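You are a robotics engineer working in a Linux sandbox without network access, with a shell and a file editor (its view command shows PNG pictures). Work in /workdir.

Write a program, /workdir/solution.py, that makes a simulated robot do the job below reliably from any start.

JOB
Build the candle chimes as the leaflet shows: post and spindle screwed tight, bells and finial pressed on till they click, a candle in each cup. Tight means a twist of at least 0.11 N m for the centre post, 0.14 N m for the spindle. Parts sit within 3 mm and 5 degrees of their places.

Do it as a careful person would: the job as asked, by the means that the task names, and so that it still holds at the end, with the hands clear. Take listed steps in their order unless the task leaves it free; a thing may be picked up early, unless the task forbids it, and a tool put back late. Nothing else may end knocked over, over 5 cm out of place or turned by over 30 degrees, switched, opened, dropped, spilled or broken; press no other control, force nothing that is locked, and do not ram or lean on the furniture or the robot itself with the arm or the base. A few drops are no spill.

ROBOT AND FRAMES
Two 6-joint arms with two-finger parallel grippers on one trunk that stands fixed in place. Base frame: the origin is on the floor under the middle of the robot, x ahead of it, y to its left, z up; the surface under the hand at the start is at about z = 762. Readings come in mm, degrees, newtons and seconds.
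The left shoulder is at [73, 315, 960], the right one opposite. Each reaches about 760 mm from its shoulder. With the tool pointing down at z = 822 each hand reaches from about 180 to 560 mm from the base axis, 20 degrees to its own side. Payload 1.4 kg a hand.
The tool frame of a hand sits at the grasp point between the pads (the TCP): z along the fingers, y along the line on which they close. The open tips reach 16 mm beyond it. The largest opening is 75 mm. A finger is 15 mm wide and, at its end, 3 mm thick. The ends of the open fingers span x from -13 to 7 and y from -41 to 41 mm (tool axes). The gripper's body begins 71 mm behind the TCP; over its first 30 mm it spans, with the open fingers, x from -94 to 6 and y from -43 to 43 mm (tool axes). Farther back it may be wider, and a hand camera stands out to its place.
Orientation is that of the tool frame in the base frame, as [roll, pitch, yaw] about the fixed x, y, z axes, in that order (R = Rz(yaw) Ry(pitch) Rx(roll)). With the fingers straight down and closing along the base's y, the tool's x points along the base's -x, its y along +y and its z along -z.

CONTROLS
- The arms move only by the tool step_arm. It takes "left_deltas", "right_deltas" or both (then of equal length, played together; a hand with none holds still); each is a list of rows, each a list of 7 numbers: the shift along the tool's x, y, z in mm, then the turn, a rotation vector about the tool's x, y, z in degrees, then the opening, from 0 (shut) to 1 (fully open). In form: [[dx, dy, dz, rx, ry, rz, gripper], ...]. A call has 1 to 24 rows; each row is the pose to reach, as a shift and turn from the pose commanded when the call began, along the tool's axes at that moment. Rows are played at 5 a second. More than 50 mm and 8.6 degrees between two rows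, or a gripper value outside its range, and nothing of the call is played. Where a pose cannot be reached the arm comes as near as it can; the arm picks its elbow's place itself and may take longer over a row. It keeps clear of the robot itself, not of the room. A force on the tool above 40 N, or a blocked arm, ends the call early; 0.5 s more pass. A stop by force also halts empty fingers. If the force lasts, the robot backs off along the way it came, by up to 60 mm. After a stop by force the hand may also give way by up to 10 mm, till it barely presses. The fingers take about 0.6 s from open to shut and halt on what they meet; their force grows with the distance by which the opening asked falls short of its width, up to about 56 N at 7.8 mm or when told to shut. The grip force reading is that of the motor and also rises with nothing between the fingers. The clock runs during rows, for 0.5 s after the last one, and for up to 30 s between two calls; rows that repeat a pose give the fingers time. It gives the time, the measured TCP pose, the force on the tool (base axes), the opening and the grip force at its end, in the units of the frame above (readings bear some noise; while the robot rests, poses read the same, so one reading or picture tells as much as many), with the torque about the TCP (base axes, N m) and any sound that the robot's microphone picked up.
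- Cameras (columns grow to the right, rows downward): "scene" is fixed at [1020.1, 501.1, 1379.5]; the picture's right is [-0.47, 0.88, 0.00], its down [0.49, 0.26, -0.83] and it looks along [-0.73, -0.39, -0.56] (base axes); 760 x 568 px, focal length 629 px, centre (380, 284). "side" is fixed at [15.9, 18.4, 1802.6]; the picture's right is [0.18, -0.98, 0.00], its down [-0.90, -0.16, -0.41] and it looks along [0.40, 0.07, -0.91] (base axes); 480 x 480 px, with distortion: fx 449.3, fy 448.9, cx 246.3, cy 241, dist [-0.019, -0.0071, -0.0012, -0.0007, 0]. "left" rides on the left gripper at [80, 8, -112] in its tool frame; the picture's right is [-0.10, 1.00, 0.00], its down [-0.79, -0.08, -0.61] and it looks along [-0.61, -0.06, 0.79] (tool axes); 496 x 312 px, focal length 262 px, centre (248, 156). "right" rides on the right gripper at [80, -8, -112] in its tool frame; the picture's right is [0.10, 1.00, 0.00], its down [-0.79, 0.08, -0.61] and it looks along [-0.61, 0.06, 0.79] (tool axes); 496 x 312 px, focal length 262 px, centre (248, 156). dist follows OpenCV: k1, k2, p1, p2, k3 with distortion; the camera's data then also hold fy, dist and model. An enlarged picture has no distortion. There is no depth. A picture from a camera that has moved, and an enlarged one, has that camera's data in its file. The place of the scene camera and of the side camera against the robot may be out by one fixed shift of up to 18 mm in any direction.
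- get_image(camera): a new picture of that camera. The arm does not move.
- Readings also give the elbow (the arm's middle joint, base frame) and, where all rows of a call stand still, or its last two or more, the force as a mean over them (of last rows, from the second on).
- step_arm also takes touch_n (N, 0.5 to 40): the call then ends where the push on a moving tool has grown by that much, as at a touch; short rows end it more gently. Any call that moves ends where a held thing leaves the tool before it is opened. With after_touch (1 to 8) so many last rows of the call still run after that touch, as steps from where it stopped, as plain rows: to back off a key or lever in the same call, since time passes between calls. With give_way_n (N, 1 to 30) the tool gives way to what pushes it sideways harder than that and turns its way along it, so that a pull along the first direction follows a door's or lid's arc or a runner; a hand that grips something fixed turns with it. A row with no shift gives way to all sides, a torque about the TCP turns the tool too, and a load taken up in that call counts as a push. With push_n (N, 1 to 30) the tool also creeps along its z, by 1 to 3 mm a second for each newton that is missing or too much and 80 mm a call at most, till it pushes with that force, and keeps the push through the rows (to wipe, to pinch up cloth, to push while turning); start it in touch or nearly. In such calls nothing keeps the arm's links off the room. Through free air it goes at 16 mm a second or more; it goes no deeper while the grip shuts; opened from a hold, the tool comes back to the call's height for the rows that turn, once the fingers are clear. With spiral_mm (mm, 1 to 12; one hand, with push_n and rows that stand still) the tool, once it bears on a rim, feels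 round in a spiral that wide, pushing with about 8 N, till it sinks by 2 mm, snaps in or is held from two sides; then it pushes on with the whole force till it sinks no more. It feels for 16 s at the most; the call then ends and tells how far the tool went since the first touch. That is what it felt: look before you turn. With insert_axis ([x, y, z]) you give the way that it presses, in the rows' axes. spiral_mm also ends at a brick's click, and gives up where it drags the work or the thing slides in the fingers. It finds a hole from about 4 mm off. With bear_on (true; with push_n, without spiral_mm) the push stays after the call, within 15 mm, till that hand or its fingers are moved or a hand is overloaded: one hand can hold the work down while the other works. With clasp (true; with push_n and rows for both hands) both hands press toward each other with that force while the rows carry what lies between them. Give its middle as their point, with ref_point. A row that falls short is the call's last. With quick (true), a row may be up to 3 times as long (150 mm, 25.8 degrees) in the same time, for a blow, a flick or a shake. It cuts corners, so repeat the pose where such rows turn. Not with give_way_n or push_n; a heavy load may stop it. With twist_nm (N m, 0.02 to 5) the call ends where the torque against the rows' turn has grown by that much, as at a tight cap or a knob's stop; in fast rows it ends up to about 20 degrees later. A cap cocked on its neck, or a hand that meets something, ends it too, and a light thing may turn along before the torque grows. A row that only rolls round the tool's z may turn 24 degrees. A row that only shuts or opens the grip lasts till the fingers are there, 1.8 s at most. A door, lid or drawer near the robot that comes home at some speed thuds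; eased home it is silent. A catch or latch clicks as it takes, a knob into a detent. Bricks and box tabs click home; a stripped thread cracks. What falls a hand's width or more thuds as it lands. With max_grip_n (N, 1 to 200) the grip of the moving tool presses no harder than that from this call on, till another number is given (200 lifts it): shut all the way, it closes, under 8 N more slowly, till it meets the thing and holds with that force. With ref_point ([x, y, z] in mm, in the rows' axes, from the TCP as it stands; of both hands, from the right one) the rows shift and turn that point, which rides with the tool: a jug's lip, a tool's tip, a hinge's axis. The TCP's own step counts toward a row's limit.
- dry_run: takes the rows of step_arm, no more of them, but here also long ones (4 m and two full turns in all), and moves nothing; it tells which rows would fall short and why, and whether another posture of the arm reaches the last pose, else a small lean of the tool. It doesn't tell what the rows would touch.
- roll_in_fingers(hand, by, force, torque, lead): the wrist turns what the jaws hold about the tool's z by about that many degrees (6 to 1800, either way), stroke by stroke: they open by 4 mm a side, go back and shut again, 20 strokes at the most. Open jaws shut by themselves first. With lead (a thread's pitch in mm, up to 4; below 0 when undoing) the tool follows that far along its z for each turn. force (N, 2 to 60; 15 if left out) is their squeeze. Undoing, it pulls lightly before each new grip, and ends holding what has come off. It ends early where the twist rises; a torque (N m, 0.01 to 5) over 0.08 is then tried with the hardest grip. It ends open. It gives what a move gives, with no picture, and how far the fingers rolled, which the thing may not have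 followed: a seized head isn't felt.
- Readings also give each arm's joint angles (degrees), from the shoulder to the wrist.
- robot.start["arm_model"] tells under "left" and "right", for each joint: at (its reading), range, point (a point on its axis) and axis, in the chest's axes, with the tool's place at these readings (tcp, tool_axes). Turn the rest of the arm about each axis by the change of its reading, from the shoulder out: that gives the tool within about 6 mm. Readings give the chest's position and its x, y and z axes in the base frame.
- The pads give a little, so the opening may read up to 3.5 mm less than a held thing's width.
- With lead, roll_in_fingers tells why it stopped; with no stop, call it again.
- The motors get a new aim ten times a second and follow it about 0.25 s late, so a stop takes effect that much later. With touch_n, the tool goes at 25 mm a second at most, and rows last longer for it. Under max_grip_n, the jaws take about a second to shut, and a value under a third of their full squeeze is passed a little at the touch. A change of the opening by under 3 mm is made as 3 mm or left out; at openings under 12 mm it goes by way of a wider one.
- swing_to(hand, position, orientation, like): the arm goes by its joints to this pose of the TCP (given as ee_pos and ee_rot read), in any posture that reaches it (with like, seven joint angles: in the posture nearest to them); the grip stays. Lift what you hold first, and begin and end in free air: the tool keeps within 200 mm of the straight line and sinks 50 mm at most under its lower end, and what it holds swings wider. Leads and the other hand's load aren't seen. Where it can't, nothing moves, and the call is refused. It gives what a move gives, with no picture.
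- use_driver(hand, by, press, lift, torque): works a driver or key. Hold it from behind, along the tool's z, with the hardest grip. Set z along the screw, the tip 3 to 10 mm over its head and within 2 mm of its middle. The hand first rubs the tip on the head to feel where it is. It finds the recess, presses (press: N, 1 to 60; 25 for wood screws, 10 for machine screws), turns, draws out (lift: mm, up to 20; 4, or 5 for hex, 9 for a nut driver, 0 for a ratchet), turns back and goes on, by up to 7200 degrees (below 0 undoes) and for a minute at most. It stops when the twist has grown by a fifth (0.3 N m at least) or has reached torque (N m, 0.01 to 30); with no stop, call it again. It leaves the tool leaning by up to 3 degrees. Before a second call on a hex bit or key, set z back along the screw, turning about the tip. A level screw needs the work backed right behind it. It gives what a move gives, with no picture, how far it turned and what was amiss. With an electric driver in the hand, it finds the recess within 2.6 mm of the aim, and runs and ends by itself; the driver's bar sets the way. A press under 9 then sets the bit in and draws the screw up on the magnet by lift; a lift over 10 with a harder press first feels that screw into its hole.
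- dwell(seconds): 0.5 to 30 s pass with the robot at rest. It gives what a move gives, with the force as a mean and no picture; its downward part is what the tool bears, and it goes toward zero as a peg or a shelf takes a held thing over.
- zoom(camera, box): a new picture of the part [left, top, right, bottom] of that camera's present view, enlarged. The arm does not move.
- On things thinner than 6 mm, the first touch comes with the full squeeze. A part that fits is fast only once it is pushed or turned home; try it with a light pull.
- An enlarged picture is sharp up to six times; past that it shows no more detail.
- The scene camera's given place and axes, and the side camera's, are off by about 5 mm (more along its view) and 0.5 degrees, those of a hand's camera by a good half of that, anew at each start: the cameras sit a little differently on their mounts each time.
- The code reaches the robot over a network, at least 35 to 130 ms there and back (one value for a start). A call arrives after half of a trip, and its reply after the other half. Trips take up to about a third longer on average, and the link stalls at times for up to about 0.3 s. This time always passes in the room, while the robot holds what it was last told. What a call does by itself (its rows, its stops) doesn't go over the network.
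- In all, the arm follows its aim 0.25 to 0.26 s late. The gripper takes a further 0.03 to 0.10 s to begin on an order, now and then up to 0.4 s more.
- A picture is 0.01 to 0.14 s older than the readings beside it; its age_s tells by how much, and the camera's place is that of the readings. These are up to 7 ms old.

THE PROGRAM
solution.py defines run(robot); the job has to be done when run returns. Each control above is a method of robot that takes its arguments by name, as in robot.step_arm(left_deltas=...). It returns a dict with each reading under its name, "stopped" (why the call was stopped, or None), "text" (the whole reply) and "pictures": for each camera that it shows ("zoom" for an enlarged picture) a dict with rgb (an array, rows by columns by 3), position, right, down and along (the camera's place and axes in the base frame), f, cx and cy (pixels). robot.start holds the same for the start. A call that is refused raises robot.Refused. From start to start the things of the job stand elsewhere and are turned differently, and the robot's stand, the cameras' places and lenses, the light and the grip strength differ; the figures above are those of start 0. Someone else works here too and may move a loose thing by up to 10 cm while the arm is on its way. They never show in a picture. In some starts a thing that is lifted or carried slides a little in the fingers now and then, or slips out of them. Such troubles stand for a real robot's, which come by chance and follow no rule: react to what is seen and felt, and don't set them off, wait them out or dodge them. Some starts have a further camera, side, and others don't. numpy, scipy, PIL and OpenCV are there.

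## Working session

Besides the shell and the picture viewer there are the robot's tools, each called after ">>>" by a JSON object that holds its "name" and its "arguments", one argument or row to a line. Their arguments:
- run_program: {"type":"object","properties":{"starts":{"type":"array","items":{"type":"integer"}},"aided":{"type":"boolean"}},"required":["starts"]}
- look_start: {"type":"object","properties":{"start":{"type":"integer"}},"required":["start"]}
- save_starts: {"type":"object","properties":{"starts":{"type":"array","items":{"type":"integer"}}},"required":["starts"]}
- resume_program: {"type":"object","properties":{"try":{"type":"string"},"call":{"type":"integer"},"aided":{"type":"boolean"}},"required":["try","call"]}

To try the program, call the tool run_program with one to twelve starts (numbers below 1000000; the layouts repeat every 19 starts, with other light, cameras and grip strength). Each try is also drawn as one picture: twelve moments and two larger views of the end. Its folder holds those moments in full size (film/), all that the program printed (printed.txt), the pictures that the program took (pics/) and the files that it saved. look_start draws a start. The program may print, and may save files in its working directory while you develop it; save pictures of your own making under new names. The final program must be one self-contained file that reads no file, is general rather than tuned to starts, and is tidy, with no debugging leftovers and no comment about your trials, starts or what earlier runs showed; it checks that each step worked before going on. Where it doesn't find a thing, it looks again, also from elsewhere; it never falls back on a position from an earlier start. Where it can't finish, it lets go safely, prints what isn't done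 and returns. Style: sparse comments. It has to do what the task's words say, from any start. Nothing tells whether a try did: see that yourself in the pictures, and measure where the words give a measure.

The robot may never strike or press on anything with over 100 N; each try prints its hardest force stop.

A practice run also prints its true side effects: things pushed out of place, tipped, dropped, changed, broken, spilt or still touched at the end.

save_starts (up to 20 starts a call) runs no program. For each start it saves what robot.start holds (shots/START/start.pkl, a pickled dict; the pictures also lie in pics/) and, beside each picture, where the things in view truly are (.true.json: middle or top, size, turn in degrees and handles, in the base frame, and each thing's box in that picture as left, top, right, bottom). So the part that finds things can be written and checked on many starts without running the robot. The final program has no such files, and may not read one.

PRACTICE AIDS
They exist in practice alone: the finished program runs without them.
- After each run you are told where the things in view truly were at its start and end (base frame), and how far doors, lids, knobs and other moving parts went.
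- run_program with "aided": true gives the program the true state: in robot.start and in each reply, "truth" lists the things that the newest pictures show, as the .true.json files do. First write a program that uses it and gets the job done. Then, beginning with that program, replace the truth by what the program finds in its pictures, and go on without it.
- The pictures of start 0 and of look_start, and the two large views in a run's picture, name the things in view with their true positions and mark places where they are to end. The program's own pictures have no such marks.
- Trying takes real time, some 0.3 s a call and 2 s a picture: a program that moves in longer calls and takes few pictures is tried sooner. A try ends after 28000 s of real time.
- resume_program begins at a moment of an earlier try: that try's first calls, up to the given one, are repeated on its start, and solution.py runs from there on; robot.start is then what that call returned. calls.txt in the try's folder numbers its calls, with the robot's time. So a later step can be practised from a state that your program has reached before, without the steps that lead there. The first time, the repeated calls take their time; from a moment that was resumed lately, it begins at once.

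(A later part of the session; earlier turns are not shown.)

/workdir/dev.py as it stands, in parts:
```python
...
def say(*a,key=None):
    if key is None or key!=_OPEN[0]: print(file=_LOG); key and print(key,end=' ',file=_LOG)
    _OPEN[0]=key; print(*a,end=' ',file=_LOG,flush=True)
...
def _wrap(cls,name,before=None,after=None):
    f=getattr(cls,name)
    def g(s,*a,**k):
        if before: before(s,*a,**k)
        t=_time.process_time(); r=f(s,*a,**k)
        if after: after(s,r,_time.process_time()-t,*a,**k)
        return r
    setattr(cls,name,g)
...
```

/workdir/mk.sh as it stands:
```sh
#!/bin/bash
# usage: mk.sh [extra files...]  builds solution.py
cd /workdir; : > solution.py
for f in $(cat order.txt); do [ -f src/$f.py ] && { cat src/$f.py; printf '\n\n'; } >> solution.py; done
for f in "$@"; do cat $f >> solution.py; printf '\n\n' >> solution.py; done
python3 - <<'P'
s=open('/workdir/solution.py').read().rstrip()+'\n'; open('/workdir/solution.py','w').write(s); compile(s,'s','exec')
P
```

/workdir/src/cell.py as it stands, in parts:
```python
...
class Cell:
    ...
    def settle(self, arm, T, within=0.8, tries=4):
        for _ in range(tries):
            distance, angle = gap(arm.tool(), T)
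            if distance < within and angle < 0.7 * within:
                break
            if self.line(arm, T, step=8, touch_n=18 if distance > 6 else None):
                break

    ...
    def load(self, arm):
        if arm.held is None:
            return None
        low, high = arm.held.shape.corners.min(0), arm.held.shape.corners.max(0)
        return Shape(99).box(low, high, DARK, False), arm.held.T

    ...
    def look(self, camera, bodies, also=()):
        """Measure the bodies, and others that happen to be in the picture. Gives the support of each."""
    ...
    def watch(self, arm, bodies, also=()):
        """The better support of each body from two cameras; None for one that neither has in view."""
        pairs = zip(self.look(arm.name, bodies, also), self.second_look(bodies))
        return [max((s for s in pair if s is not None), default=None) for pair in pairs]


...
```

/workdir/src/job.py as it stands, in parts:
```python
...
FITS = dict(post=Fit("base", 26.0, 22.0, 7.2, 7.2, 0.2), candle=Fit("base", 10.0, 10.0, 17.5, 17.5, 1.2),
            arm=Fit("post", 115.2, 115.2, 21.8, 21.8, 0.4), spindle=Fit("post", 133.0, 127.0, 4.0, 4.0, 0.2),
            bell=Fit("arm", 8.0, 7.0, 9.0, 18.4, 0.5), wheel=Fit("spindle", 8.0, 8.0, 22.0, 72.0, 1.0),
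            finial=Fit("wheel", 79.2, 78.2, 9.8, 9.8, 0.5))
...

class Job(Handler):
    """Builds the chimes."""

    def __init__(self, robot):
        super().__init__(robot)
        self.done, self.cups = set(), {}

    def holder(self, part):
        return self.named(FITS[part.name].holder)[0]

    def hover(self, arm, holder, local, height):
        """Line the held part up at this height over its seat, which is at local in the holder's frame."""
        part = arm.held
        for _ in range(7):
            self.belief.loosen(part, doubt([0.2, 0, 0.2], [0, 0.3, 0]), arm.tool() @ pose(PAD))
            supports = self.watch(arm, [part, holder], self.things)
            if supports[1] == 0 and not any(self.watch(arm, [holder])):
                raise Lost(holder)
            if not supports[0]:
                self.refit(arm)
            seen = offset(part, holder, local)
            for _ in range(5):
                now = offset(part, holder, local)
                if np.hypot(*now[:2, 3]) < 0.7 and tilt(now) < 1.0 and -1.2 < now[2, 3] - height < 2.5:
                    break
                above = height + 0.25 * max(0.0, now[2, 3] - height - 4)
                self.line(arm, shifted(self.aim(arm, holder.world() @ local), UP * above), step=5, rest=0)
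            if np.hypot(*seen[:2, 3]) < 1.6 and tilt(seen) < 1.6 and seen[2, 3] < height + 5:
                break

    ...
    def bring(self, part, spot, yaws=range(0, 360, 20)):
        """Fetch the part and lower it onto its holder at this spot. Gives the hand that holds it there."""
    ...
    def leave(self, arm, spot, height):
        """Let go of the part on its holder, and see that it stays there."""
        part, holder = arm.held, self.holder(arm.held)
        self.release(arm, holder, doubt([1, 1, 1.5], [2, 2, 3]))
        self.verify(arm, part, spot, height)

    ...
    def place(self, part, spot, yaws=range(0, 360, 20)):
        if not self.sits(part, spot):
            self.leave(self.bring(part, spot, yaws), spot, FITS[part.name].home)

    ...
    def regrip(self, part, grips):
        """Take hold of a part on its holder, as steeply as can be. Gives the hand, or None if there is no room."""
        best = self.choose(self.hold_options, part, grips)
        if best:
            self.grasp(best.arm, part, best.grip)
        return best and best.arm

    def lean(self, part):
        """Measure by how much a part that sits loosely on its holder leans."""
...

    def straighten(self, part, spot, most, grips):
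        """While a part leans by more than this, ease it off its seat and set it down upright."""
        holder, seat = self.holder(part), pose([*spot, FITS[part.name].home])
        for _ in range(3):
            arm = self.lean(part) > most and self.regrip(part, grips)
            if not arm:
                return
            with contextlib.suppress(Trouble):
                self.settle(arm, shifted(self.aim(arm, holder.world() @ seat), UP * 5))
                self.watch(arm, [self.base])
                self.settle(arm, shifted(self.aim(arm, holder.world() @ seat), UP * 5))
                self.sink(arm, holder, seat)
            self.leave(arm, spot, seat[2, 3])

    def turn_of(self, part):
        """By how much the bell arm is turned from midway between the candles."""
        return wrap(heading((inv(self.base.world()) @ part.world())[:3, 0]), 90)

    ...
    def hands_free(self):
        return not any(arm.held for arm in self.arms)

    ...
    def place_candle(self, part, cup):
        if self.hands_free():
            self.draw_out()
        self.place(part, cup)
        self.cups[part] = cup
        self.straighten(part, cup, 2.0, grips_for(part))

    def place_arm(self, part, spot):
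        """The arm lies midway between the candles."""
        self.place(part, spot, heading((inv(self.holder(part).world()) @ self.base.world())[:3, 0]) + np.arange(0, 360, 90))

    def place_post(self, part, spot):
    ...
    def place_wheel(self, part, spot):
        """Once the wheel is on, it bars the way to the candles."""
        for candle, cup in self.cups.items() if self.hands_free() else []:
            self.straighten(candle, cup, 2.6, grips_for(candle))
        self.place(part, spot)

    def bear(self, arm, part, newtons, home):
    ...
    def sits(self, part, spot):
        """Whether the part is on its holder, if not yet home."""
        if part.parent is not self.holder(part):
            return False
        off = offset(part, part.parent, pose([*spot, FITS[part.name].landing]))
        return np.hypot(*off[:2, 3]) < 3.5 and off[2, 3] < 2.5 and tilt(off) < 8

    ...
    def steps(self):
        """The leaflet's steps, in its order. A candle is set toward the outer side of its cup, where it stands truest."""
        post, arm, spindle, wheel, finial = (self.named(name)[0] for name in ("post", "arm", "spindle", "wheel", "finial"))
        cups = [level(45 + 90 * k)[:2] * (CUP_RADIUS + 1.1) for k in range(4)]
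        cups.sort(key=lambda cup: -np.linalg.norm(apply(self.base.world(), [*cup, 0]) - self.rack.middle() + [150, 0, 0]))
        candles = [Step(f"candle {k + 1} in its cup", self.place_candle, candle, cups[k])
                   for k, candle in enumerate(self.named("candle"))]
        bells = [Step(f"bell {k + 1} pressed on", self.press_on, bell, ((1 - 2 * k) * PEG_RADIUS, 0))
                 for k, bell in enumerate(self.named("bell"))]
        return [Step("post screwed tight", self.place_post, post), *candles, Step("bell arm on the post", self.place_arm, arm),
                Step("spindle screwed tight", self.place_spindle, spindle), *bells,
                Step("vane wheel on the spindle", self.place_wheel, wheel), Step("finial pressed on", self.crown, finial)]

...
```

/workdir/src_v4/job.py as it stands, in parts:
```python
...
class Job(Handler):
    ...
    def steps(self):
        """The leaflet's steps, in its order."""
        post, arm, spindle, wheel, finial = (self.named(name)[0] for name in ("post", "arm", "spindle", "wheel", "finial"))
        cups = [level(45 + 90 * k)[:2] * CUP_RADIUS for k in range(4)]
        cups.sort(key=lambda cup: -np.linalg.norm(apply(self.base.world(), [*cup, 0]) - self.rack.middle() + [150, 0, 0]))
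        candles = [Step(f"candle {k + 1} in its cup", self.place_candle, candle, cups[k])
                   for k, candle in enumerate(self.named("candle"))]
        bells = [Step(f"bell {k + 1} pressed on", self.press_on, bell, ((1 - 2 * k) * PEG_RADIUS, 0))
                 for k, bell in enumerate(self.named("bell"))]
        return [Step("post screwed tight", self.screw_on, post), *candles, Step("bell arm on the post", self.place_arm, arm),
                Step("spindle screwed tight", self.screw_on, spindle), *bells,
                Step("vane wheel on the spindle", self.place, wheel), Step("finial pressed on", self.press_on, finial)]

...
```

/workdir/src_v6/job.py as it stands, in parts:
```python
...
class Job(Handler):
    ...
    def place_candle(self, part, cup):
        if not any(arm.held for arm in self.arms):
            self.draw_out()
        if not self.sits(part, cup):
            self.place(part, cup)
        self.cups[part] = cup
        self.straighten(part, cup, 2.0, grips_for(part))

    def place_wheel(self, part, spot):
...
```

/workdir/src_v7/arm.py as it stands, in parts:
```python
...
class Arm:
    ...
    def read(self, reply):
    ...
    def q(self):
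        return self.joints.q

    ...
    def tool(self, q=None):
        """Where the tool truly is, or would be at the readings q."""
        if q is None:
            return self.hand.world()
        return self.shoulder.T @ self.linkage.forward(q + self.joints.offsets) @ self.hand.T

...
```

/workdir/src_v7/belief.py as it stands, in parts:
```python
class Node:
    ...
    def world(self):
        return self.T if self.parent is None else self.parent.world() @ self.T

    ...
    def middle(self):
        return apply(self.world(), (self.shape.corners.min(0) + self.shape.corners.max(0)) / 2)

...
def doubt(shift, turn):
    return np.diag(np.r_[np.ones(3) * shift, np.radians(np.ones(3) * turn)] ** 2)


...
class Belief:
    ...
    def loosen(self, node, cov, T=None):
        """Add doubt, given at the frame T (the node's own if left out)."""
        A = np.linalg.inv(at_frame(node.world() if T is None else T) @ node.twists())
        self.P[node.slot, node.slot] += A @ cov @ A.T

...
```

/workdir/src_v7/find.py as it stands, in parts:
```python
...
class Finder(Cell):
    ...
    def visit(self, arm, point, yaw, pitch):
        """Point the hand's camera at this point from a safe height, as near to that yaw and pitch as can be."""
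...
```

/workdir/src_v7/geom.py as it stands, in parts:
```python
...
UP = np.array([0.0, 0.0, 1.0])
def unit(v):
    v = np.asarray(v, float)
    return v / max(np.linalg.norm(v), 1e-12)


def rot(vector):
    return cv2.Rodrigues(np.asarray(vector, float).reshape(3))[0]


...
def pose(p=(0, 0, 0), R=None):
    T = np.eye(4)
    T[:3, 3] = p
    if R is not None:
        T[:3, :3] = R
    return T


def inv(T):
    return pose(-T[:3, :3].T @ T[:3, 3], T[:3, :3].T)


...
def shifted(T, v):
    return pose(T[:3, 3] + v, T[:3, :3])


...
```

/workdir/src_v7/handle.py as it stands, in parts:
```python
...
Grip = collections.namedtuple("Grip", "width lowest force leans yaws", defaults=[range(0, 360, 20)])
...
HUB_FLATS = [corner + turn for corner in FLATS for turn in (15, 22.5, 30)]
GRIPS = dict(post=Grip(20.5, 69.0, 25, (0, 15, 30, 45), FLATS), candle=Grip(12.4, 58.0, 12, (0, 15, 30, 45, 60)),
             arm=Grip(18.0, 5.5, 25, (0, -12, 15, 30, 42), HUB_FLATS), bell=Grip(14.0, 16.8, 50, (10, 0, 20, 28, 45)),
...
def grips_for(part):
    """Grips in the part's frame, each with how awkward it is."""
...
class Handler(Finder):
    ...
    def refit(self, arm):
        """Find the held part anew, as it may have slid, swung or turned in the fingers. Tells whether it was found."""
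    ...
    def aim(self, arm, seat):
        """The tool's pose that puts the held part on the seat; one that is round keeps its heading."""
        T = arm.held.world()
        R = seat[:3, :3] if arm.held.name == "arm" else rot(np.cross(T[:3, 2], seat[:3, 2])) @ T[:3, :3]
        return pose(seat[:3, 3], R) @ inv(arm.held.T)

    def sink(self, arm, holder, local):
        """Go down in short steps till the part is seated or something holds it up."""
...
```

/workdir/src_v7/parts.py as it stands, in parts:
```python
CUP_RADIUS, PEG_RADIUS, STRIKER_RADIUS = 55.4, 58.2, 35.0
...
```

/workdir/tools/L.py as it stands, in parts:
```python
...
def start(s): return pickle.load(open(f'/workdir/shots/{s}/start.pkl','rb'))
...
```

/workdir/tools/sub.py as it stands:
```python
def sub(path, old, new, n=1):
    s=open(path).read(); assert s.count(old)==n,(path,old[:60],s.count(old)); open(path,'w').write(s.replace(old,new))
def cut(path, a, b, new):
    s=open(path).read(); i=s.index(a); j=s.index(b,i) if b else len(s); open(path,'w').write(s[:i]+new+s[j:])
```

```bash
cd /workdir && cat src/find.py; ls exp | tail -30; ls runs | tail -30
```

```text
Rest = collections.namedtuple("Rest", "tilt period step toward", defaults=[0])
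UPRIGHT = Rest(0, 360, 360)
RESTS = dict(base=[UPRIGHT], rack=[Rest(0, 180, 7.5)], post=[UPRIGHT, Rest(91, 360, 8)],
             wheel=[Rest(0, 40, 10), Rest(45, 360, 10, 180), Rest(59, 360, 10, 90)],
             arm=[Rest(0, 180, 7.5), Rest(90, 360, 7.5, 90)],
             spindle=[Rest(90, 360, 10), UPRIGHT], finial=[Rest(95, 360, 15), UPRIGHT],
             bell=[UPRIGHT, Rest(110, 360, 24)], candle=[Rest(90, 360, 8), UPRIGHT])
CORES = dict(base=9, rack=26, wheel=60, post=83, arm=6, spindle=8, finial=15, bell=12, candle=50)
SPINS = dict(base=range(0, 90, 15), post=(0, 15, 30), wheel=(0, 40, 80))
SLOTS = (-67.5, -22.5, 22.5, 67.5)
TALLEST = 145.0
NORMALS = [level(22.5 * k)[:2] for k in range(16)]


class Missing(Trouble):
    pass


def within_reach(points):
    return (points[..., 0] > 150) & (points[..., 0] < 760) & (np.abs(points[..., 1]) < 620)


class Chart:
    """A picture made ready for a search: its edges by kind and direction, and where the robot hides the table."""

    def __init__(self, view, screens, arm):
        self.live, self.view, self.arm, self.q = view, copy.copy(view), arm, arm and arm.q
        self.refresh()
        self.grid = np.stack(np.meshgrid(*(np.arange(n, dtype=np.float32) for n in view.size)), -1)
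        coarse = self.grid[2::4, 2::4]
        rays = view.ray(coarse.reshape(-1, 2))
        hidden = blocked(screens, view.eye() + rays * 24, view.eye() + rays * 1500, -3) > 0
        self.hidden = cv2.resize(hidden.reshape(coarse.shape[:2]).astype(np.uint8), view.size, interpolation=cv2.INTER_NEAREST) > 0
        jumps = np.array([np.linalg.norm(self.step(view.colour, n), axis=2) for n in NORMALS])
        strongest = jumps.max(0) + 1e-3
        self.plain = [np.uint8(255 * jump / (jump + 7) * (jump / strongest) ** 3) for jump in jumps]
        self.edges, self.widened = {}, {}

    def refresh(self):
        """Place the camera where it stood for this picture, by all that has been learnt since."""
        T = self.live.camera.T
        self.view.camera = Node(self.arm.tool(self.q) @ T if self.arm else T)

    def step(self, image, n):
        inner, outer = (cv2.remap(image, self.grid + np.float32(s * n), None, cv2.INTER_LINEAR, None, cv2.BORDER_REPLICATE)
                        for s in (-1, 1))
        return inner - outer

    def widen(self, kind, radius):
        """The edges around brass, wax or anything, by direction, made thicker by this many pixels."""
        if kind not in self.edges:
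            shares = (0.8 if kind == 2 else 0.1 + 0.9 * np.clip(self.step(self.view.tint[..., kind], 2.5 * n) / 0.13, 0, 1)
                      for n in NORMALS)
            self.edges[kind] = [np.uint8(plain * share) for plain, share in zip(self.plain, shares)]
        if (kind, radius) not in self.widened:
            self.widened = dict(list(self.widened.items())[-2:])
            self.widened[kind, radius] = np.array([cv2.dilate(e, np.ones((2 * radius + 1,) * 2)) for e in self.edges[kind]])
        return self.widened[kind, radius]

    def score(self, points, across, stuff, shifts, tolerance):
        """How well an outline lies on the picture's edges at each shift; what is out of view counts little."""
        view = self.view
        if not len(points):
            return np.zeros(len(shifts))
        uv, depth = view.pixels(points + shifts[:, None])
        normal = view.pixels(points + across + shifts.mean(0))[0] - view.pixels(points + shifts.mean(0))[0]
        direction = np.round(np.arctan2(normal[:, 1], normal[:, 0]) * 8 / np.pi).astype(int) % 16
        radius = int(np.clip(round(tolerance * view.f / max(np.median(depth), 100)), 1, 7))
        u, v = np.moveaxis(np.clip(np.round(uv), 0, view.size - 1).astype(int), -1, 0)
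        kinds = np.select([(stuff == BRASS) | (stuff == WOOD), stuff == WAX], [0, 1], 2)
        strength = np.zeros(u.shape)
        for kind in np.unique(kinds):
            k = kinds == kind
            strength[:, k] = self.widen(kind, radius)[direction[k], v[:, k], u[:, k]] / 255
        return np.where(view.inside(uv, 3) & (depth > 30) & ~self.hidden[v, u], strength, 0.2).mean(1)

    def spots(self, name, known):
        """Pixels of this part's colour that no known thing accounts for."""
        tint = self.view.tint
        if name == "bell":
            dark = np.uint8(np.clip((tint[..., 2] + 2.1) * 200, 0, 255))
            mask = (dark > cv2.medianBlur(dark, 41) + 12.0) & (tint[..., 0] < 0.16) & (tint[..., 1] < 0.2)
        else:
            mask = tint[..., 1] > 0.2 if name == "candle" else tint[..., 0] > 0.16
        stride = 3 if name in ("base", "rack") else 2
        mask = (cv2.dilate(mask.astype(np.uint8), np.ones((5, 5), np.uint8)) > 0) & ~self.hidden
        uv = self.grid[::stride, ::stride][mask[::stride, ::stride]]
        ground = self.view.at_height(uv, TABLE + 5)
        uv, ground = (a[np.linalg.norm(ground - self.view.eye(), axis=1) < 2000] for a in (uv, ground))
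        return uv[blocked(known, np.broadcast_to(self.view.eye(), ground.shape), ground, -2) == 0]

    def guesses(self, family, known, rests, bed):
        """Scores and poses, best first, in which the first body, with those that it carries, may lie on the bed or table."""
        body, found = family[0], []
        uv, core = self.spots(body.name, [thing for thing in known if thing is not bed]), UP * CORES[body.name]
        for rest in rests:
            R = rot(level(rest.toward + 90) * np.radians(rest.tilt))
            height = TABLE + (CORES[bed.name] if bed else 0) - ((body.shape.corners - core) @ R.T)[:, 2].min()
            places = self.view.at_height(uv, height)
            places = places[np.linalg.norm(places - bed.middle(), axis=1) < 120 if bed else within_reach(places)]
            tiles = np.unique(np.round(places[:, :2] / 130), axis=0, return_inverse=True)[1].ravel()
            for tile, yaw in itertools.product(np.unique(tiles), np.arange(0, rest.period, rest.step)):
                here = places[tiles == tile]
                body.T = pose(here.mean(0), yaw_rot(yaw) @ R) @ pose(-core)
                points, across, stuff = outline(family, self.view.eye())
                scores = self.score(points, across, np.where(stuff == BRASS, STEEL, stuff) if bed else stuff,
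                                    here - here.mean(0), 1.5 + np.ptp(body.shape.corners) / 90)
                found.append((float(scores.max()), shifted(body.T, here[scores.argmax()] - here.mean(0))))
        return sorted(found, key=lambda guess: -guess[0])


def outline(family, eye):
    """Points on the outer outline of these bodies, the outward direction there, and their stuff."""
    parts = []
    for body in family:
        T = body.world()
        rows = body.shape.edges(apply(inv(T), eye), np.ptp(body.shape.corners) / 22)
        parts.append(np.c_[apply(T, rows[:, :3]), rows[:, 3:6] @ T[:3, :3].T, rows[:, 6:9] @ T[:3, :3].T, rows[:, 10]])
    rows = np.vstack(parts)
    rows = rows[np.any(rows[:, 6:9] != 0, axis=1)]
    p = rows[:, :3]
    back = (eye - p) / np.linalg.norm(eye - p, axis=1)[:, None]
    across = np.cross(back, rows[:, 3:6])
    across *= (np.sign((across * rows[:, 6:9]).sum(1)) / np.maximum(np.linalg.norm(across, axis=1), 1e-9))[:, None]
    keep = np.flatnonzero(blocked(family, p + 1.5 * across - 300 * back, p + 1.5 * across + 300 * back) == 0)
    keep = keep[np.linspace(0, len(keep) - 1, min(len(keep), 110)).astype(int)]
    return p[keep], across[keep], rows[keep, 9].astype(int)


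def leaflet_pose(charts):
    """The pose at which the rim of the leaflet's card lies best on the edges of all these pictures."""
    corners = np.array([(-210, -96, 0), (210, -96, 0), (210, 54, 265), (-210, 54, 265)], float)
    sides = list(zip(corners, np.roll(corners, -1, axis=0)))
    rim = np.vstack([np.linspace(a, b, 20)[1:-1] for a, b in sides])
    across = np.repeat([unit((a + b) / 2 - corners.mean(0)) for a, b in sides], 18, axis=0)
    best = (0.0, np.array([700.0, 0.0, TABLE]), -90.0)
    for step, counts, turns in ((12, (20, 32), np.arange(-40, 41, 4)), (4, (4, 4), np.arange(-4, 5))):
        _, middle, heading_so_far = best
        shifts = np.array(list(itertools.product(*(range(-n, n + 1) for n in counts), [0]))) * step
        options = []
        for yaw in heading_so_far + turns:
            R = yaw_rot(yaw)
            scores = np.mean([chart.score(rim @ R.T + middle, across @ R.T, np.full(len(rim), PAPER), shifts, 0.4 * step + 2)
                              for chart in charts], axis=0)
            options.append((float(scores.max()), middle + shifts[scores.argmax()], yaw))
        best = max(options, key=lambda option: option[0])
    return pose(best[1], yaw_rot(best[2]))


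class Finder(Cell):
    """Finds the parts on the table."""

    def __init__(self, robot):
        super().__init__(robot)
        names = ["base", "leaflet", "rack", "wheel", "post", "arm", "spindle", "finial"] + ["bell"] * 2 + ["candle"] * 4
        self.parts = [self.belief.add(Node(np.eye(4), None, self.shapes[name], name), doubt(1, 1)) for name in names]
        self.base, self.leaflet, self.rack = self.parts[:3]
        self.area = []
        for candle, x in zip(self.named("candle"), SLOTS):
            self.belief.put(candle, pose([x, 0, 6]), doubt([0.8, 0.8, 0.4], [1, 1, 1]), self.rack)

    def named(self, name):
        return [part for part in self.parts if part.name == name]

    def family(self, part):
        return [part] + [other for other in self.parts if part in other.chain()[1:]]

    def missing(self):
        return [part for part in self.parts if part not in self.things and part.parent is None and part is not self.leaflet]

    def forget(self, part):
        self.things = [thing for thing in self.things if part not in thing.chain()]

    def chart(self, camera):
        arm = next((arm for arm in self.arms if arm.name == camera), None)
        return Chart(self.shoot(camera), [body for body in self.bodies() if body not in self.things], arm)

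    def propped(self, part):
        """Whether the part may have fallen onto the base or the rack, wholly or with one end."""
        beds = [apply(bed.world(), bed.shape.cloud) for bed in (self.base, self.rack) if bed in self.things and self.area]
        if not beds or part in (self.base, self.rack):
            return False
        return cKDTree(np.vstack(beds)[:, :2]).query(apply(part.world(), part.shape.cloud)[:, :2])[0].min() < 4

    def suppose(self, part, T, view):
        """Put the part where a picture suggests, sure of its place in that picture alone."""
        self.belief.put(part, T, doubt([30, 30, 0.5], [2, 2, 7]) if tilt(T) > 20 else doubt([30, 30, 0.15], [0.15, 0.15, 6]))
        if self.propped(part):
            self.belief.loosen(part, doubt([0, 0, 4], [6, 6, 0]), pose(part.middle()))
        core = UP * CORES[part.name]
        scale = view.f / np.linalg.norm(apply(T, core) - view.eye())
        self.belief.measure(pixel_rates(self.belief, view, part, core), np.zeros(2), np.full(2, 2 * scale + 1))

    def stands_apart(self, view, part):
        """Whether most of what lies around the part in the picture is bare table."""
        points, across, _ = outline([part], view.eye())
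        uv = view.pixels(points + 5 * across)[0]
        rays = view.ray(uv)
        others = [body for body in self.bodies() if body is not part]
        free = view.inside(uv) & (blocked(others, view.eye() + 24 * rays, view.at_height(uv, TABLE + 1), -2) == 0)
        tint = view.tint[uv[free, 1].astype(int), uv[free, 0].astype(int)]
        return np.all(tint < [0.05, 0.2, -1.45], axis=1).sum() > 0.6 * max(free.sum(), len(uv) / 2)

    def fit_family(self, view, part):
        on_table = apply(part.world(), part.shape.corners)[:, 2].min() < TABLE + 4
        supports = [self.match(view, body, 0.35) for body in self.family(part)]
        if part is self.rack and len(supports) > 1:
            return min(support or 0.0 for support in supports[1:])
        if part.name in ("spindle", "finial", "bell", "candle") and on_table and not self.stands_apart(view, part):
            return 0.0
        return supports[0] or 0.0

    def confirm(self, chart, part, poses, least):
        """Try these poses on an enlarged picture and keep the best, if the picture bears it out."""
        before, camera, share = self.belief.save(), chart.live.camera.name, 0.45 if self.things else 0.8
        self.things += self.family(part)
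        self.suppose(part, poses[0], chart.live)
        view = self.shoot(camera, self.family(part)) if self.seen_share(camera, part) > share else None
        best = (least, None)
        for T in poses if view else []:
            self.belief.restore(before)
            self.suppose(part, T, chart.live)
            support = self.fit_family(view, part)
            if support > best[0]:
                best = (support, self.belief.save())
        self.belief.restore(best[1] or before)
        if best[1] is None:
            self.forget(part)
        return best[1] is not None

    def detect(self, chart, part, least, fallen=False, bed=None):
        chart.refresh()
        guesses = chart.guesses(self.family(part), self.things, RESTS[part.name][:None if fallen else 1], bed)
        core = UP * CORES[part.name]
        for _ in range(3):
            if not guesses or guesses[0][0] < least - 0.18:
                return False
            top, first = guesses[0]
            near = [np.linalg.norm(apply(T, core) - apply(first, core)) < 30 for _, T in guesses]
            poses = []
            for score, T in itertools.compress(guesses, near):
                if score > 0.75 * top and len(poses) < 3 and all(gap(T, other)[1] > 35 for other in poses):
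                    poses.append(T)
            poses = [P for T in poses for P in spun(T, SPINS.get(part.name, [0]) if tilt(T) < 20 else [0])]
            if self.confirm(chart, part, poses, least):
                return True
            guesses = [guess for guess, close in zip(guesses, near) if not close]
        return False

    def spin_to_fit(self, view, body, marks, most):
        """Turn the body about its axis, by so much at most, till these marks lie on the picture. Tells whether they do."""
        before, best = self.belief.save(), (0.4, None)
        for twist in sorted(range(-most, most + 1, 8), key=abs):
            self.belief.restore(before)
            body.T = body.T @ pose(R=yaw_rot(twist))
            self.belief.loosen(body, doubt(0, [0, 0, 3]))
            support = np.mean([self.match(view, mark) or 0.0 for mark in marks])
            if support > best[0]:
                best = (support, self.belief.save())
            if support > 0.7:
                break
        self.belief.restore(best[1] or before)
        return best[1] is not None

    def azimuth(self, arm, point):
        return heading(point - arm.mount[:3, 3])

    def visit(self, arm, point, yaw, pitch):
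        """Point the hand's camera at this point from a safe height, as near to that yaw and pitch as can be."""
        cloud, load = self.cloud(arm, alone=True), self.load(arm)
        for share, more, distance in itertools.product((1, 0.5), (0, 15, 30), (310, 360, 420)):
            R = tool_rot(self.azimuth(arm, point) + yaw * share, pitch + more)
            T = pose(point - R @ (arm.camera.T[:3, 3] + distance * unit([-0.36, 0, 1])), R)
            q = arm.solve(T, 5)
            if q is not None and arm.clearance(q, arm.opening, cloud, load, self.floor) > 35:
                with contextlib.suppress(Trouble):
                    self.park(self.other(arm))
                    self.travel(arm, T, 30)
                    return True
        return False

    def scan(self, camera, least, fallen, bed=None):
        chart = self.chart(camera)
        for thing in self.things:
            if thing.name in ("base", "wheel", "post", "arm"):
                self.match(chart.live, thing, 0.6)
        for part in self.missing():
            self.detect(chart, part, least, fallen, bed)

    def search(self, near, fallen):
        """Look for what is missing with the fixed cameras, then with those on the hands, at last on the base and rack."""
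        spots = [np.array([x, y, TABLE]) for x in (250, 410, 560) for y in (-300, -110, 90, 290, 480)]
        spots.sort(key=lambda spot: np.linalg.norm(spot - near) + 400 * ((spot[1] > 0) != (near[1] > 0)) * (not fallen))
        for least, yaw in ((0.68, 0), (0.58, 45)):
            for place in self.fixed + spots:
                if not self.missing():
                    return
                if isinstance(place, str):
                    self.scan(place, least, fallen)
                    continue
                arm = self.arms[int(place[1] < 0)]
                if self.visit(arm, place, yaw * arm.sign, 0):
                    self.scan(arm.name, least, fallen)
            for arm in self.arms:
                self.park(arm)
        for yaw, bed, arm in itertools.product((0, 50, -50), (self.base, self.rack), self.arms):
            if fallen and self.missing() and bed in self.things and self.visit(arm, bed.middle(), yaw, 10):
                self.scan(arm.name, 0.62, fallen, bed)
        if self.missing():
            raise Missing("it can't find the " + " or the ".join(part.name for part in self.missing()))

    def sweep(self, turn):
        """Find everything, and learn how the arms and cameras truly stand against it. Between the things there is surely table."""
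        charts, self.floor = [], TALLEST

        def take(camera):
            charts.append(self.chart(camera))
            if self.base not in self.things:
                self.detect(charts[-1], self.base, 0.7)
            elif self.seen_share(camera, self.base) > 0.8:
                self.match(charts[-1].live, self.base, 0.6)

        def place_leaflet():
            for chart in charts:
                chart.refresh()
            self.leaflet.T = leaflet_pose(charts)

        for arm in self.arms:
            self.park(arm)
        for camera in self.fixed[::-1]:
            take(camera)
        for arm in self.arms:
            for x, y, z, pitch in ((230, 130, 990, -4), (250, 90, 1000, 20), (285, 90, 990, 48)):
                self.travel(arm, pose([x, y * arm.sign, z], tool_rot((turn - 15) * arm.sign, pitch)))
                take(arm.name)
            self.park(arm)
        place_leaflet()
        self.things.append(self.leaflet)
        for arm in self.arms:
            if self.base in self.things and self.visit(arm, self.base.middle(), turn, 10):
                take(arm.name)
        for arm in self.arms:
            self.park(arm)
        self.search(np.array([400, 200, TABLE]), turn != 0)
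        self.floor, supports = 0.0, []
        for arm in self.arms:
            for yaw, pitch in ((0, 25), (-55, 5), (55, 5)):
                if self.visit(arm, self.base.middle(), yaw, pitch):
                    supports += self.look(arm.name, [self.base], self.things)
        if sum(support is not None and support > 0.6 for support in supports) <= len(supports) / 2:
            raise Missing("its cameras disagree about the base")
        place_leaflet()
        middles = np.array([thing.middle() for thing in self.things])
        self.area = list(itertools.product(np.arange(max(240, middles[:, 0].min() - 5), 520, 35),
                                           np.arange(middles[:, 1].min(), middles[:, 1].max(), 35)))

    def survey(self):
        """Sweep the table, and if that doesn't add up, begin anew with other views."""
        fresh = self.belief.save()
        for turn in (0, 18):
            with contextlib.suppress(Trouble):
                return self.sweep(turn)
            self.belief.restore(fresh)
            self.things = []
            self.call("dwell", seconds=0.5)
        return self.sweep(-18)
basic.py
cfg.py
common.py
drop.py
drop2.py
e1.py
e2.py
probe.py
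r71.py
r73.py
selfc.py
sol_038.py
x1.py
x2.py
x3.py
x4.py
x5.py
x6.py
031_start64
031_start65
032_start70
032_start71
032_start72
032_start73
032_start78
032_start79
032_start87
032_start94
033_start71
034_start71
035_start71
036_start73
037_start100
037_start101
037_start102
037_start103
037_start104
037_start105
037_start106
037_start107
038_start108
038_start109
038_start110
038_start111
038_start112
038_start113
038_start114
038_start115
```

```bash
cd /workdir && ls runs/038_start112 | grep -v '^v0\|^v1\|^c0\|^c1' ; cat runs/038_start112/printed.txt | tail -20; grep -h "LEAN\|VERIFIED candle\|STEP\|END" runs/038_start112/log.txt | cut -c1-200; ls tools
```

```text
calls.pkl
calls.txt
ck_0.pkl
ck_1.pkl
ck_10.pkl
ck_2.pkl
ck_3.pkl
ck_4.pkl
ck_5.pkl
ck_6.pkl
ck_7.pkl
ck_8.pkl
ck_9.pkl
film
film.png
log.txt
pics
printed.txt
solution.py
STEP 0 post screwed tight 
STEP 1 candle 1 in its cup 
 VERIFIED candle 0.9,0.3,-0.1 tilt 0.4 yaw 61 
 LEAN candle 0.5 
STEP 2 candle 2 in its cup 
STEP 2 candle 2 in its cup 
 VERIFIED candle -0.0,0.6,-0.0 tilt 0.4 yaw -32 
 LEAN candle 0.2 
STEP 3 candle 3 in its cup 
 VERIFIED candle 0.8,-0.4,0.0 tilt 0.5 yaw 21 
 LEAN candle 0.6 
STEP 4 candle 4 in its cup 
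 VERIFIED candle -0.4,-0.6,-0.0 tilt 0.4 yaw 1 
 LEAN candle 0.3 
STEP 5 bell arm on the post 
STEP 6 spindle screwed tight 
STEP 7 bell 1 pressed on 
STEP 8 bell 2 pressed on 
STEP 9 vane wheel on the spindle 
 LEAN candle 0.3 
 LEAN candle 0.2 
 LEAN candle 1.3 
 LEAN candle 0.3 
STEP 10 finial pressed on 
 LEAN wheel 3.7 
 LEAN wheel 0.2 
 LEAN candle 0.9 
 LEAN candle 0.9 
 LEAN candle 2.9 
 LEAN candle 0.9 
END t1474 cpu169 MB413 
L.py
body.py
body2.py
body3.py
calib.py
cand.py
ck.py
dyn.py
fake.py
fing.py
leans.py
lib.py
mont.py
plan.py
plan2.py
plan3.py
reach.py
rect.py
replay.py
selfc.py
selfc2.py
sub.py
surv.py
tr.sh
```

```bash
cd /workdir && python3 - <<'P'
exec(open('/workdir/tools/sub.py').read())
sub('src/handle.py','candle=Grip(12.4, 58.0, 12, (0, 15, 30, 45, 60))','candle=Grip(12.4, 58.0, 12, (0, 15, 22, 30, 45, 60))',1)
J='src/job.py'
sub(J,'''            if not supports[0]:
                self.refit(arm)
''','''            if not supports[0] and not self.look(arm.name, [part])[0]:
                self.refit(arm)
''',1)
sub(J,'''class Job(Handler):
''','''def bedding(part, spot):
    """How a loose part is set down; tilting a candle inward puts its foot to the outer side, where it stands truest."""
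    seat, out = pose([*spot, FITS[part.name].home]), unit([*spot, 0])
    return pose(seat[:3, 3] + 3 * out, rot(np.cross(out, UP) * np.radians(4.5)))


class Job(Handler):
''',1)
cut(J,'    def straighten(self','    def turn_of(self','''    def bed(self, arm, spot):
        """Ease the held part off its seat, set it down anew and leave it."""
        part, holder = arm.held, self.holder(arm.held)
        seat, lift = bedding(part, spot), 1.5 if part.name == "candle" else 5.0
        with contextlib.suppress(Trouble):
            self.settle(arm, shifted(self.aim(arm, holder.world() @ seat), UP * lift))
            self.watch(arm, [self.base])
            self.settle(arm, shifted(self.aim(arm, holder.world() @ seat), UP * lift))
            self.sink(arm, holder, seat)
        self.leave(arm, spot, seat[2, 3])

    def straighten(self, part, spot, most, grips):
        """While a part leans by more than this, set it down anew."""
        for _ in range(3):
            arm = self.lean(part) > most and self.regrip(part, grips)
            if not arm:
                return
            self.bed(arm, spot)

''')
sub(J,'''        self.place(part, cup)
        self.cups[part] = cup
        self.straighten(part, cup, 2.0, grips_for(part))
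''','''        if not self.sits(part, cup):
            self.bed(self.bring(part, cup), cup)
        self.cups[part] = cup
        self.straighten(part, cup, 2.0, grips_for(part))
''',1)
sub(J,'''        for candle, cup in self.cups.items() if self.hands_free() else []:
            self.straighten(candle, cup, 2.6, grips_for(candle))
        self.place(part, spot)
''','''        if self.hands_free():
            for candle in self.cups:
                self.belief.loosen(candle, doubt([0.3, 0.3, 0], [2, 2, 0]))
            for arm in self.arms:
                if self.visit(arm, self.base.middle() + UP * 40, 0, 25):
                    self.look(arm.name, [self.base, *self.cups])
            for candle, cup in self.cups.items():
                self.straighten(candle, cup, 2.0, grips_for(candle))
        self.place(part, spot)
''',1)
sub(J,'''        """The leaflet's steps, in its order. A candle is set toward the outer side of its cup, where it stands truest."""''','''        """The leaflet's steps, in its order."""''',1)
sub(J,'* (CUP_RADIUS + 1.1) for','* CUP_RADIUS for',1)
P
cat tools/sub.py; grep -n "def bed" -A22 src/job.py | head -60
```

```text
def sub(path, old, new, n=1):
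    s=open(path).read(); assert s.count(old)==n,(path,old[:60],s.count(old)); open(path,'w').write(s.replace(old,new))
def cut(path, a, b, new):
    s=open(path).read(); i=s.index(a); j=s.index(b,i) if b else len(s); open(path,'w').write(s[:i]+new+s[j:])
15:def bedding(part, spot):
16-    """How a loose part is set down; tilting a candle inward puts its foot to the outer side, where it stands truest."""
17-    seat, out = pose([*spot, FITS[part.name].home]), unit([*spot, 0])
18-    return pose(seat[:3, 3] + 3 * out, rot(np.cross(out, UP) * np.radians(4.5)))
19-
20-
21-class Job(Handler):
22-    """Builds the chimes."""
23-
24-    def __init__(self, robot):
25-        super().__init__(robot)
26-        self.done, self.cups = set(), {}
27-
28-    def holder(self, part):
29-        return self.named(FITS[part.name].holder)[0]
30-
31-    def hover(self, arm, holder, local, height):
32-        """Line the held part up at this height over its seat, which is at local in the holder's frame."""
33-        part = arm.held
34-        for _ in range(7):
35-            self.belief.loosen(part, doubt([0.2, 0, 0.2], [0, 0.3, 0]), arm.tool() @ pose(PAD))
36-            supports = self.watch(arm, [part, holder], self.things)
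37-            if supports[1] == 0 and not any(self.watch(arm, [holder])):
--
127:    def bed(self, arm, spot):
128-        """Ease the held part off its seat, set it down anew and leave it."""
129-        part, holder = arm.held, self.holder(arm.held)
130-        seat, lift = bedding(part, spot), 1.5 if part.name == "candle" else 5.0
131-        with contextlib.suppress(Trouble):
132-            self.settle(arm, shifted(self.aim(arm, holder.world() @ seat), UP * lift))
133-            self.watch(arm, [self.base])
134-            self.settle(arm, shifted(self.aim(arm, holder.world() @ seat), UP * lift))
135-            self.sink(arm, holder, seat)
136-        self.leave(arm, spot, seat[2, 3])
137-
138-    def straighten(self, part, spot, most, grips):
139-        """While a part leans by more than this, set it down anew."""
140-        for _ in range(3):
141-            arm = self.lean(part) > most and self.regrip(part, grips)
142-            if not arm:
143-                return
144-            self.bed(arm, spot)
145-
146-    def turn_of(self, part):
147-        """By how much the bell arm is turned from midway between the candles."""
148-        return wrap(heading((inv(self.base.world()) @ part.world())[:3, 0]), 90)
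149-
```

```bash
cd /workdir && python3 - <<'P'
exec(open('/workdir/tools/sub.py').read())
J='src/job.py'
cut(J,'def bedding(','class Job(','''def bedding(seat):
    """How a part is set on a loose seat: tilting a candle inward puts its foot to the outer side, where it stands truest."""
    out = unit(seat[:3, 3] * [1, 1, 0])
    return pose(seat[:3, 3] + 3 * out, rot(np.cross(out, UP) * np.radians(4.5)))


''')
cut(J,'    def bed(self','    def straighten(self','''    def bed(self, arm, spot):
        """Ease the held part off its seat, set it down anew and leave it."""
        part, holder = arm.held, self.holder(arm.held)
        seat, lift = pose([*spot, FITS[part.name].home]), UP * (1.5 if part.name == "candle" else 5.0)
        with contextlib.suppress(Trouble):
            self.settle(arm, shifted(self.aim(arm, holder.world() @ bedding(seat)), lift))
            self.watch(arm, [self.base])
            self.settle(arm, shifted(self.aim(arm, holder.world() @ bedding(seat)), lift))
            self.sink(arm, holder, bedding(seat))
        part.T = inv(arm.tool()) @ self.aim(arm, holder.world() @ seat) @ part.T
        self.leave(arm, spot, seat[2, 3])

''')
P
python3 - <<'P'
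import pickle,glob
s=pickle.load(open(glob.glob('/workdir/shots/*/start.pkl')[0],'rb')); print(s.keys())
P
ls shots | head; cat shots/1/pics/*scene.true.json 2>/dev/null | head -c 900
```

```text
dict_keys(['stopped', 'text', 'time_s', 'left_ee_pos', 'left_ee_rot', 'left_contact_force', 'left_wrist_torque', 'left_opening', 'left_gripper_force', 'left_joint angles', 'left_elbow', 'right_ee_pos', 'right_ee_rot', 'right_contact_force', 'right_wrist_torque', 'right_opening', 'right_gripper_force', 'right_joint angles', 'right_elbow', 'chest position', 'chest axes', 'pictures', 'arm_model'])
0
1
10
11
12
13
14
15
16
17
{"time_s": 0.0, "things": [{"name": "chime base", "centre": [400.0, 21.0, 779.0], "size": [156.0, 156.0, 34.0], "yaw": -92.0, "tilt": 0, "foot_top_z": [762.0, 796.0], "box": [307, 273, 384, 340]}, {"name": "chime candle", "centre": [501.0, 319.0, 818.0], "size": [13.0, 13.0, 100.0], "yaw": -92.0, "tilt": 0, "foot_top_z": [768.0, 868.0], "box": [353, 442, 363, 464]}, {"name": "chime candle", "centre": [499.0, 274.0, 818.0], "size": [13.0, 13.0, 100.0], "yaw": -92.0, "tilt": 0, "foot_top_z": [768.0, 868.0], "box": [343, 416, 353, 439]}, {"name": "chime candle", "centre": [497.0, 229.0, 818.0], "size": [13.0, 13.0, 100.0], "yaw": -92.0, "tilt": 0, "foot_top_z": [768.0, 868.0], "box": [334, 391, 344, 415]}, {"name": "chime candle", "centre": [496.0, 184.0, 818.0], "size": [13.0, 13.0, 100.0], "yaw": -92.0, "tilt": 0, "foot_top_z": [768.0, 868.0], "box": [325, 367, 335, 393]}, {"name": "bell 
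```

```bash
cd /workdir && for d in runs/037_* runs/038_*; do echo -n "$d: "; grep -h "LEAN candle" $d/log.txt | awk '{printf "%s ",$3}'; echo; done
cat > exp/cfg.py <<'E'
UNTIL=99
NO_SIDE=lambda st: int(abs(st['left_ee_pos'][0])*10)%3==0
_LAST={}
def _watch_truth(s,*a,**k):
    for j,o in enumerate(getattr(s,'truth',None) or []):
        if o['name']=='chime candle' and o['centre'][2]<826 and o['centre'][2]>820:
            key=min(list(_LAST)+[None],key=lambda q: 25 if q is None else np.hypot(q[0]-o['centre'][0],q[1]-o['centre'][1])) or tuple(o['centre'][:2])
            if abs(_LAST.get(key,0)-o['tilt'])>=1.5: say('CANDLE',key,'tilt',_LAST.get(key,0),'->',o['tilt'],o['centre']); _LAST[key]=o['tilt']
            _LAST.setdefault(key,0)
_wrap(Cell,'shoot',after=_watch_truth)
_wrap(Job,'bed',before=lambda s,a,spot: say('-- bed',a.held.name))
E
./mk.sh dev.py exp/cfg.py
```

```text
runs/037_start100: 0.2 0.5 0.5 0.1 0.6 4.8 0.2 0.2 0.1 0.0 0.5 0.4 0.0 
runs/037_start101: 0.3 0.5 0.3 0.1 4.4 0.8 0.3 0.2 0.3 1.9 0.3 0.6 0.3 
runs/037_start102: 0.1 0.5 0.5 0.3 0.0 3.0 2.1 0.5 0.8 0.0 2.7 0.3 0.7 
runs/037_start103: 0.3 0.1 0.2 0.6 0.5 0.2 0.5 0.6 0.3 0.4 0.3 0.6 
runs/037_start104: 0.0 2.5 0.3 0.1 0.4 0.3 3.3 1.1 0.2 0.3 0.3 1.7 0.2 0.3 
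runs/037_start105: 0.3 0.3 0.3 0.0 3.9 2.6 0.6 0.2 0.1 0.1 1.4 0.2 0.3 0.2 
runs/037_start106: 0.1 0.2 0.8 0.4 0.2 0.1 4.3 0.3 0.4 0.2 0.1 0.5 0.6 
runs/037_start107: 0.1 0.3 0.4 1.1 0.5 0.0 0.4 0.9 0.3 0.0 0.5 0.9 
runs/038_start108: 0.3 0.0 0.4 1.3 0.2 0.4 0.0 3.9 3.2 4.1 0.6 0.2 0.2 3.9 
runs/038_start109: 0.8 0.6 0.2 0.2 0.2 3.4 0.5 0.2 0.2 0.2 0.9 0.2 0.1 
runs/038_start110: 0.2 1.2 0.3 0.4 0.3 3.8 0.2 2.4 0.3 0.1 0.3 2.9 0.3 0.4 
runs/038_start111: 1.5 0.8 4.1 0.1 0.4 0.2 0.2 0.5 0.2 0.3 0.2 0.5 0.1 
runs/038_start112: 0.5 0.2 0.6 0.3 0.3 0.2 1.3 0.3 0.9 0.9 2.9 0.9 
runs/038_start113: 0.4 0.2 0.4 0.7 0.6 0.7 0.5 0.9 0.5 0.7 0.4 0.9 
runs/038_start114: 0.2 0.6 0.4 1.0 0.1 0.4 0.4 3.8 2.7 0.4 0.6 0.7 0.7 0.7 
runs/038_start115: 0.2 0.5 0.3 0.5 0.2 3.0 0.9 0.4 0.5 0.4 1.5 0.4 0.4 
```

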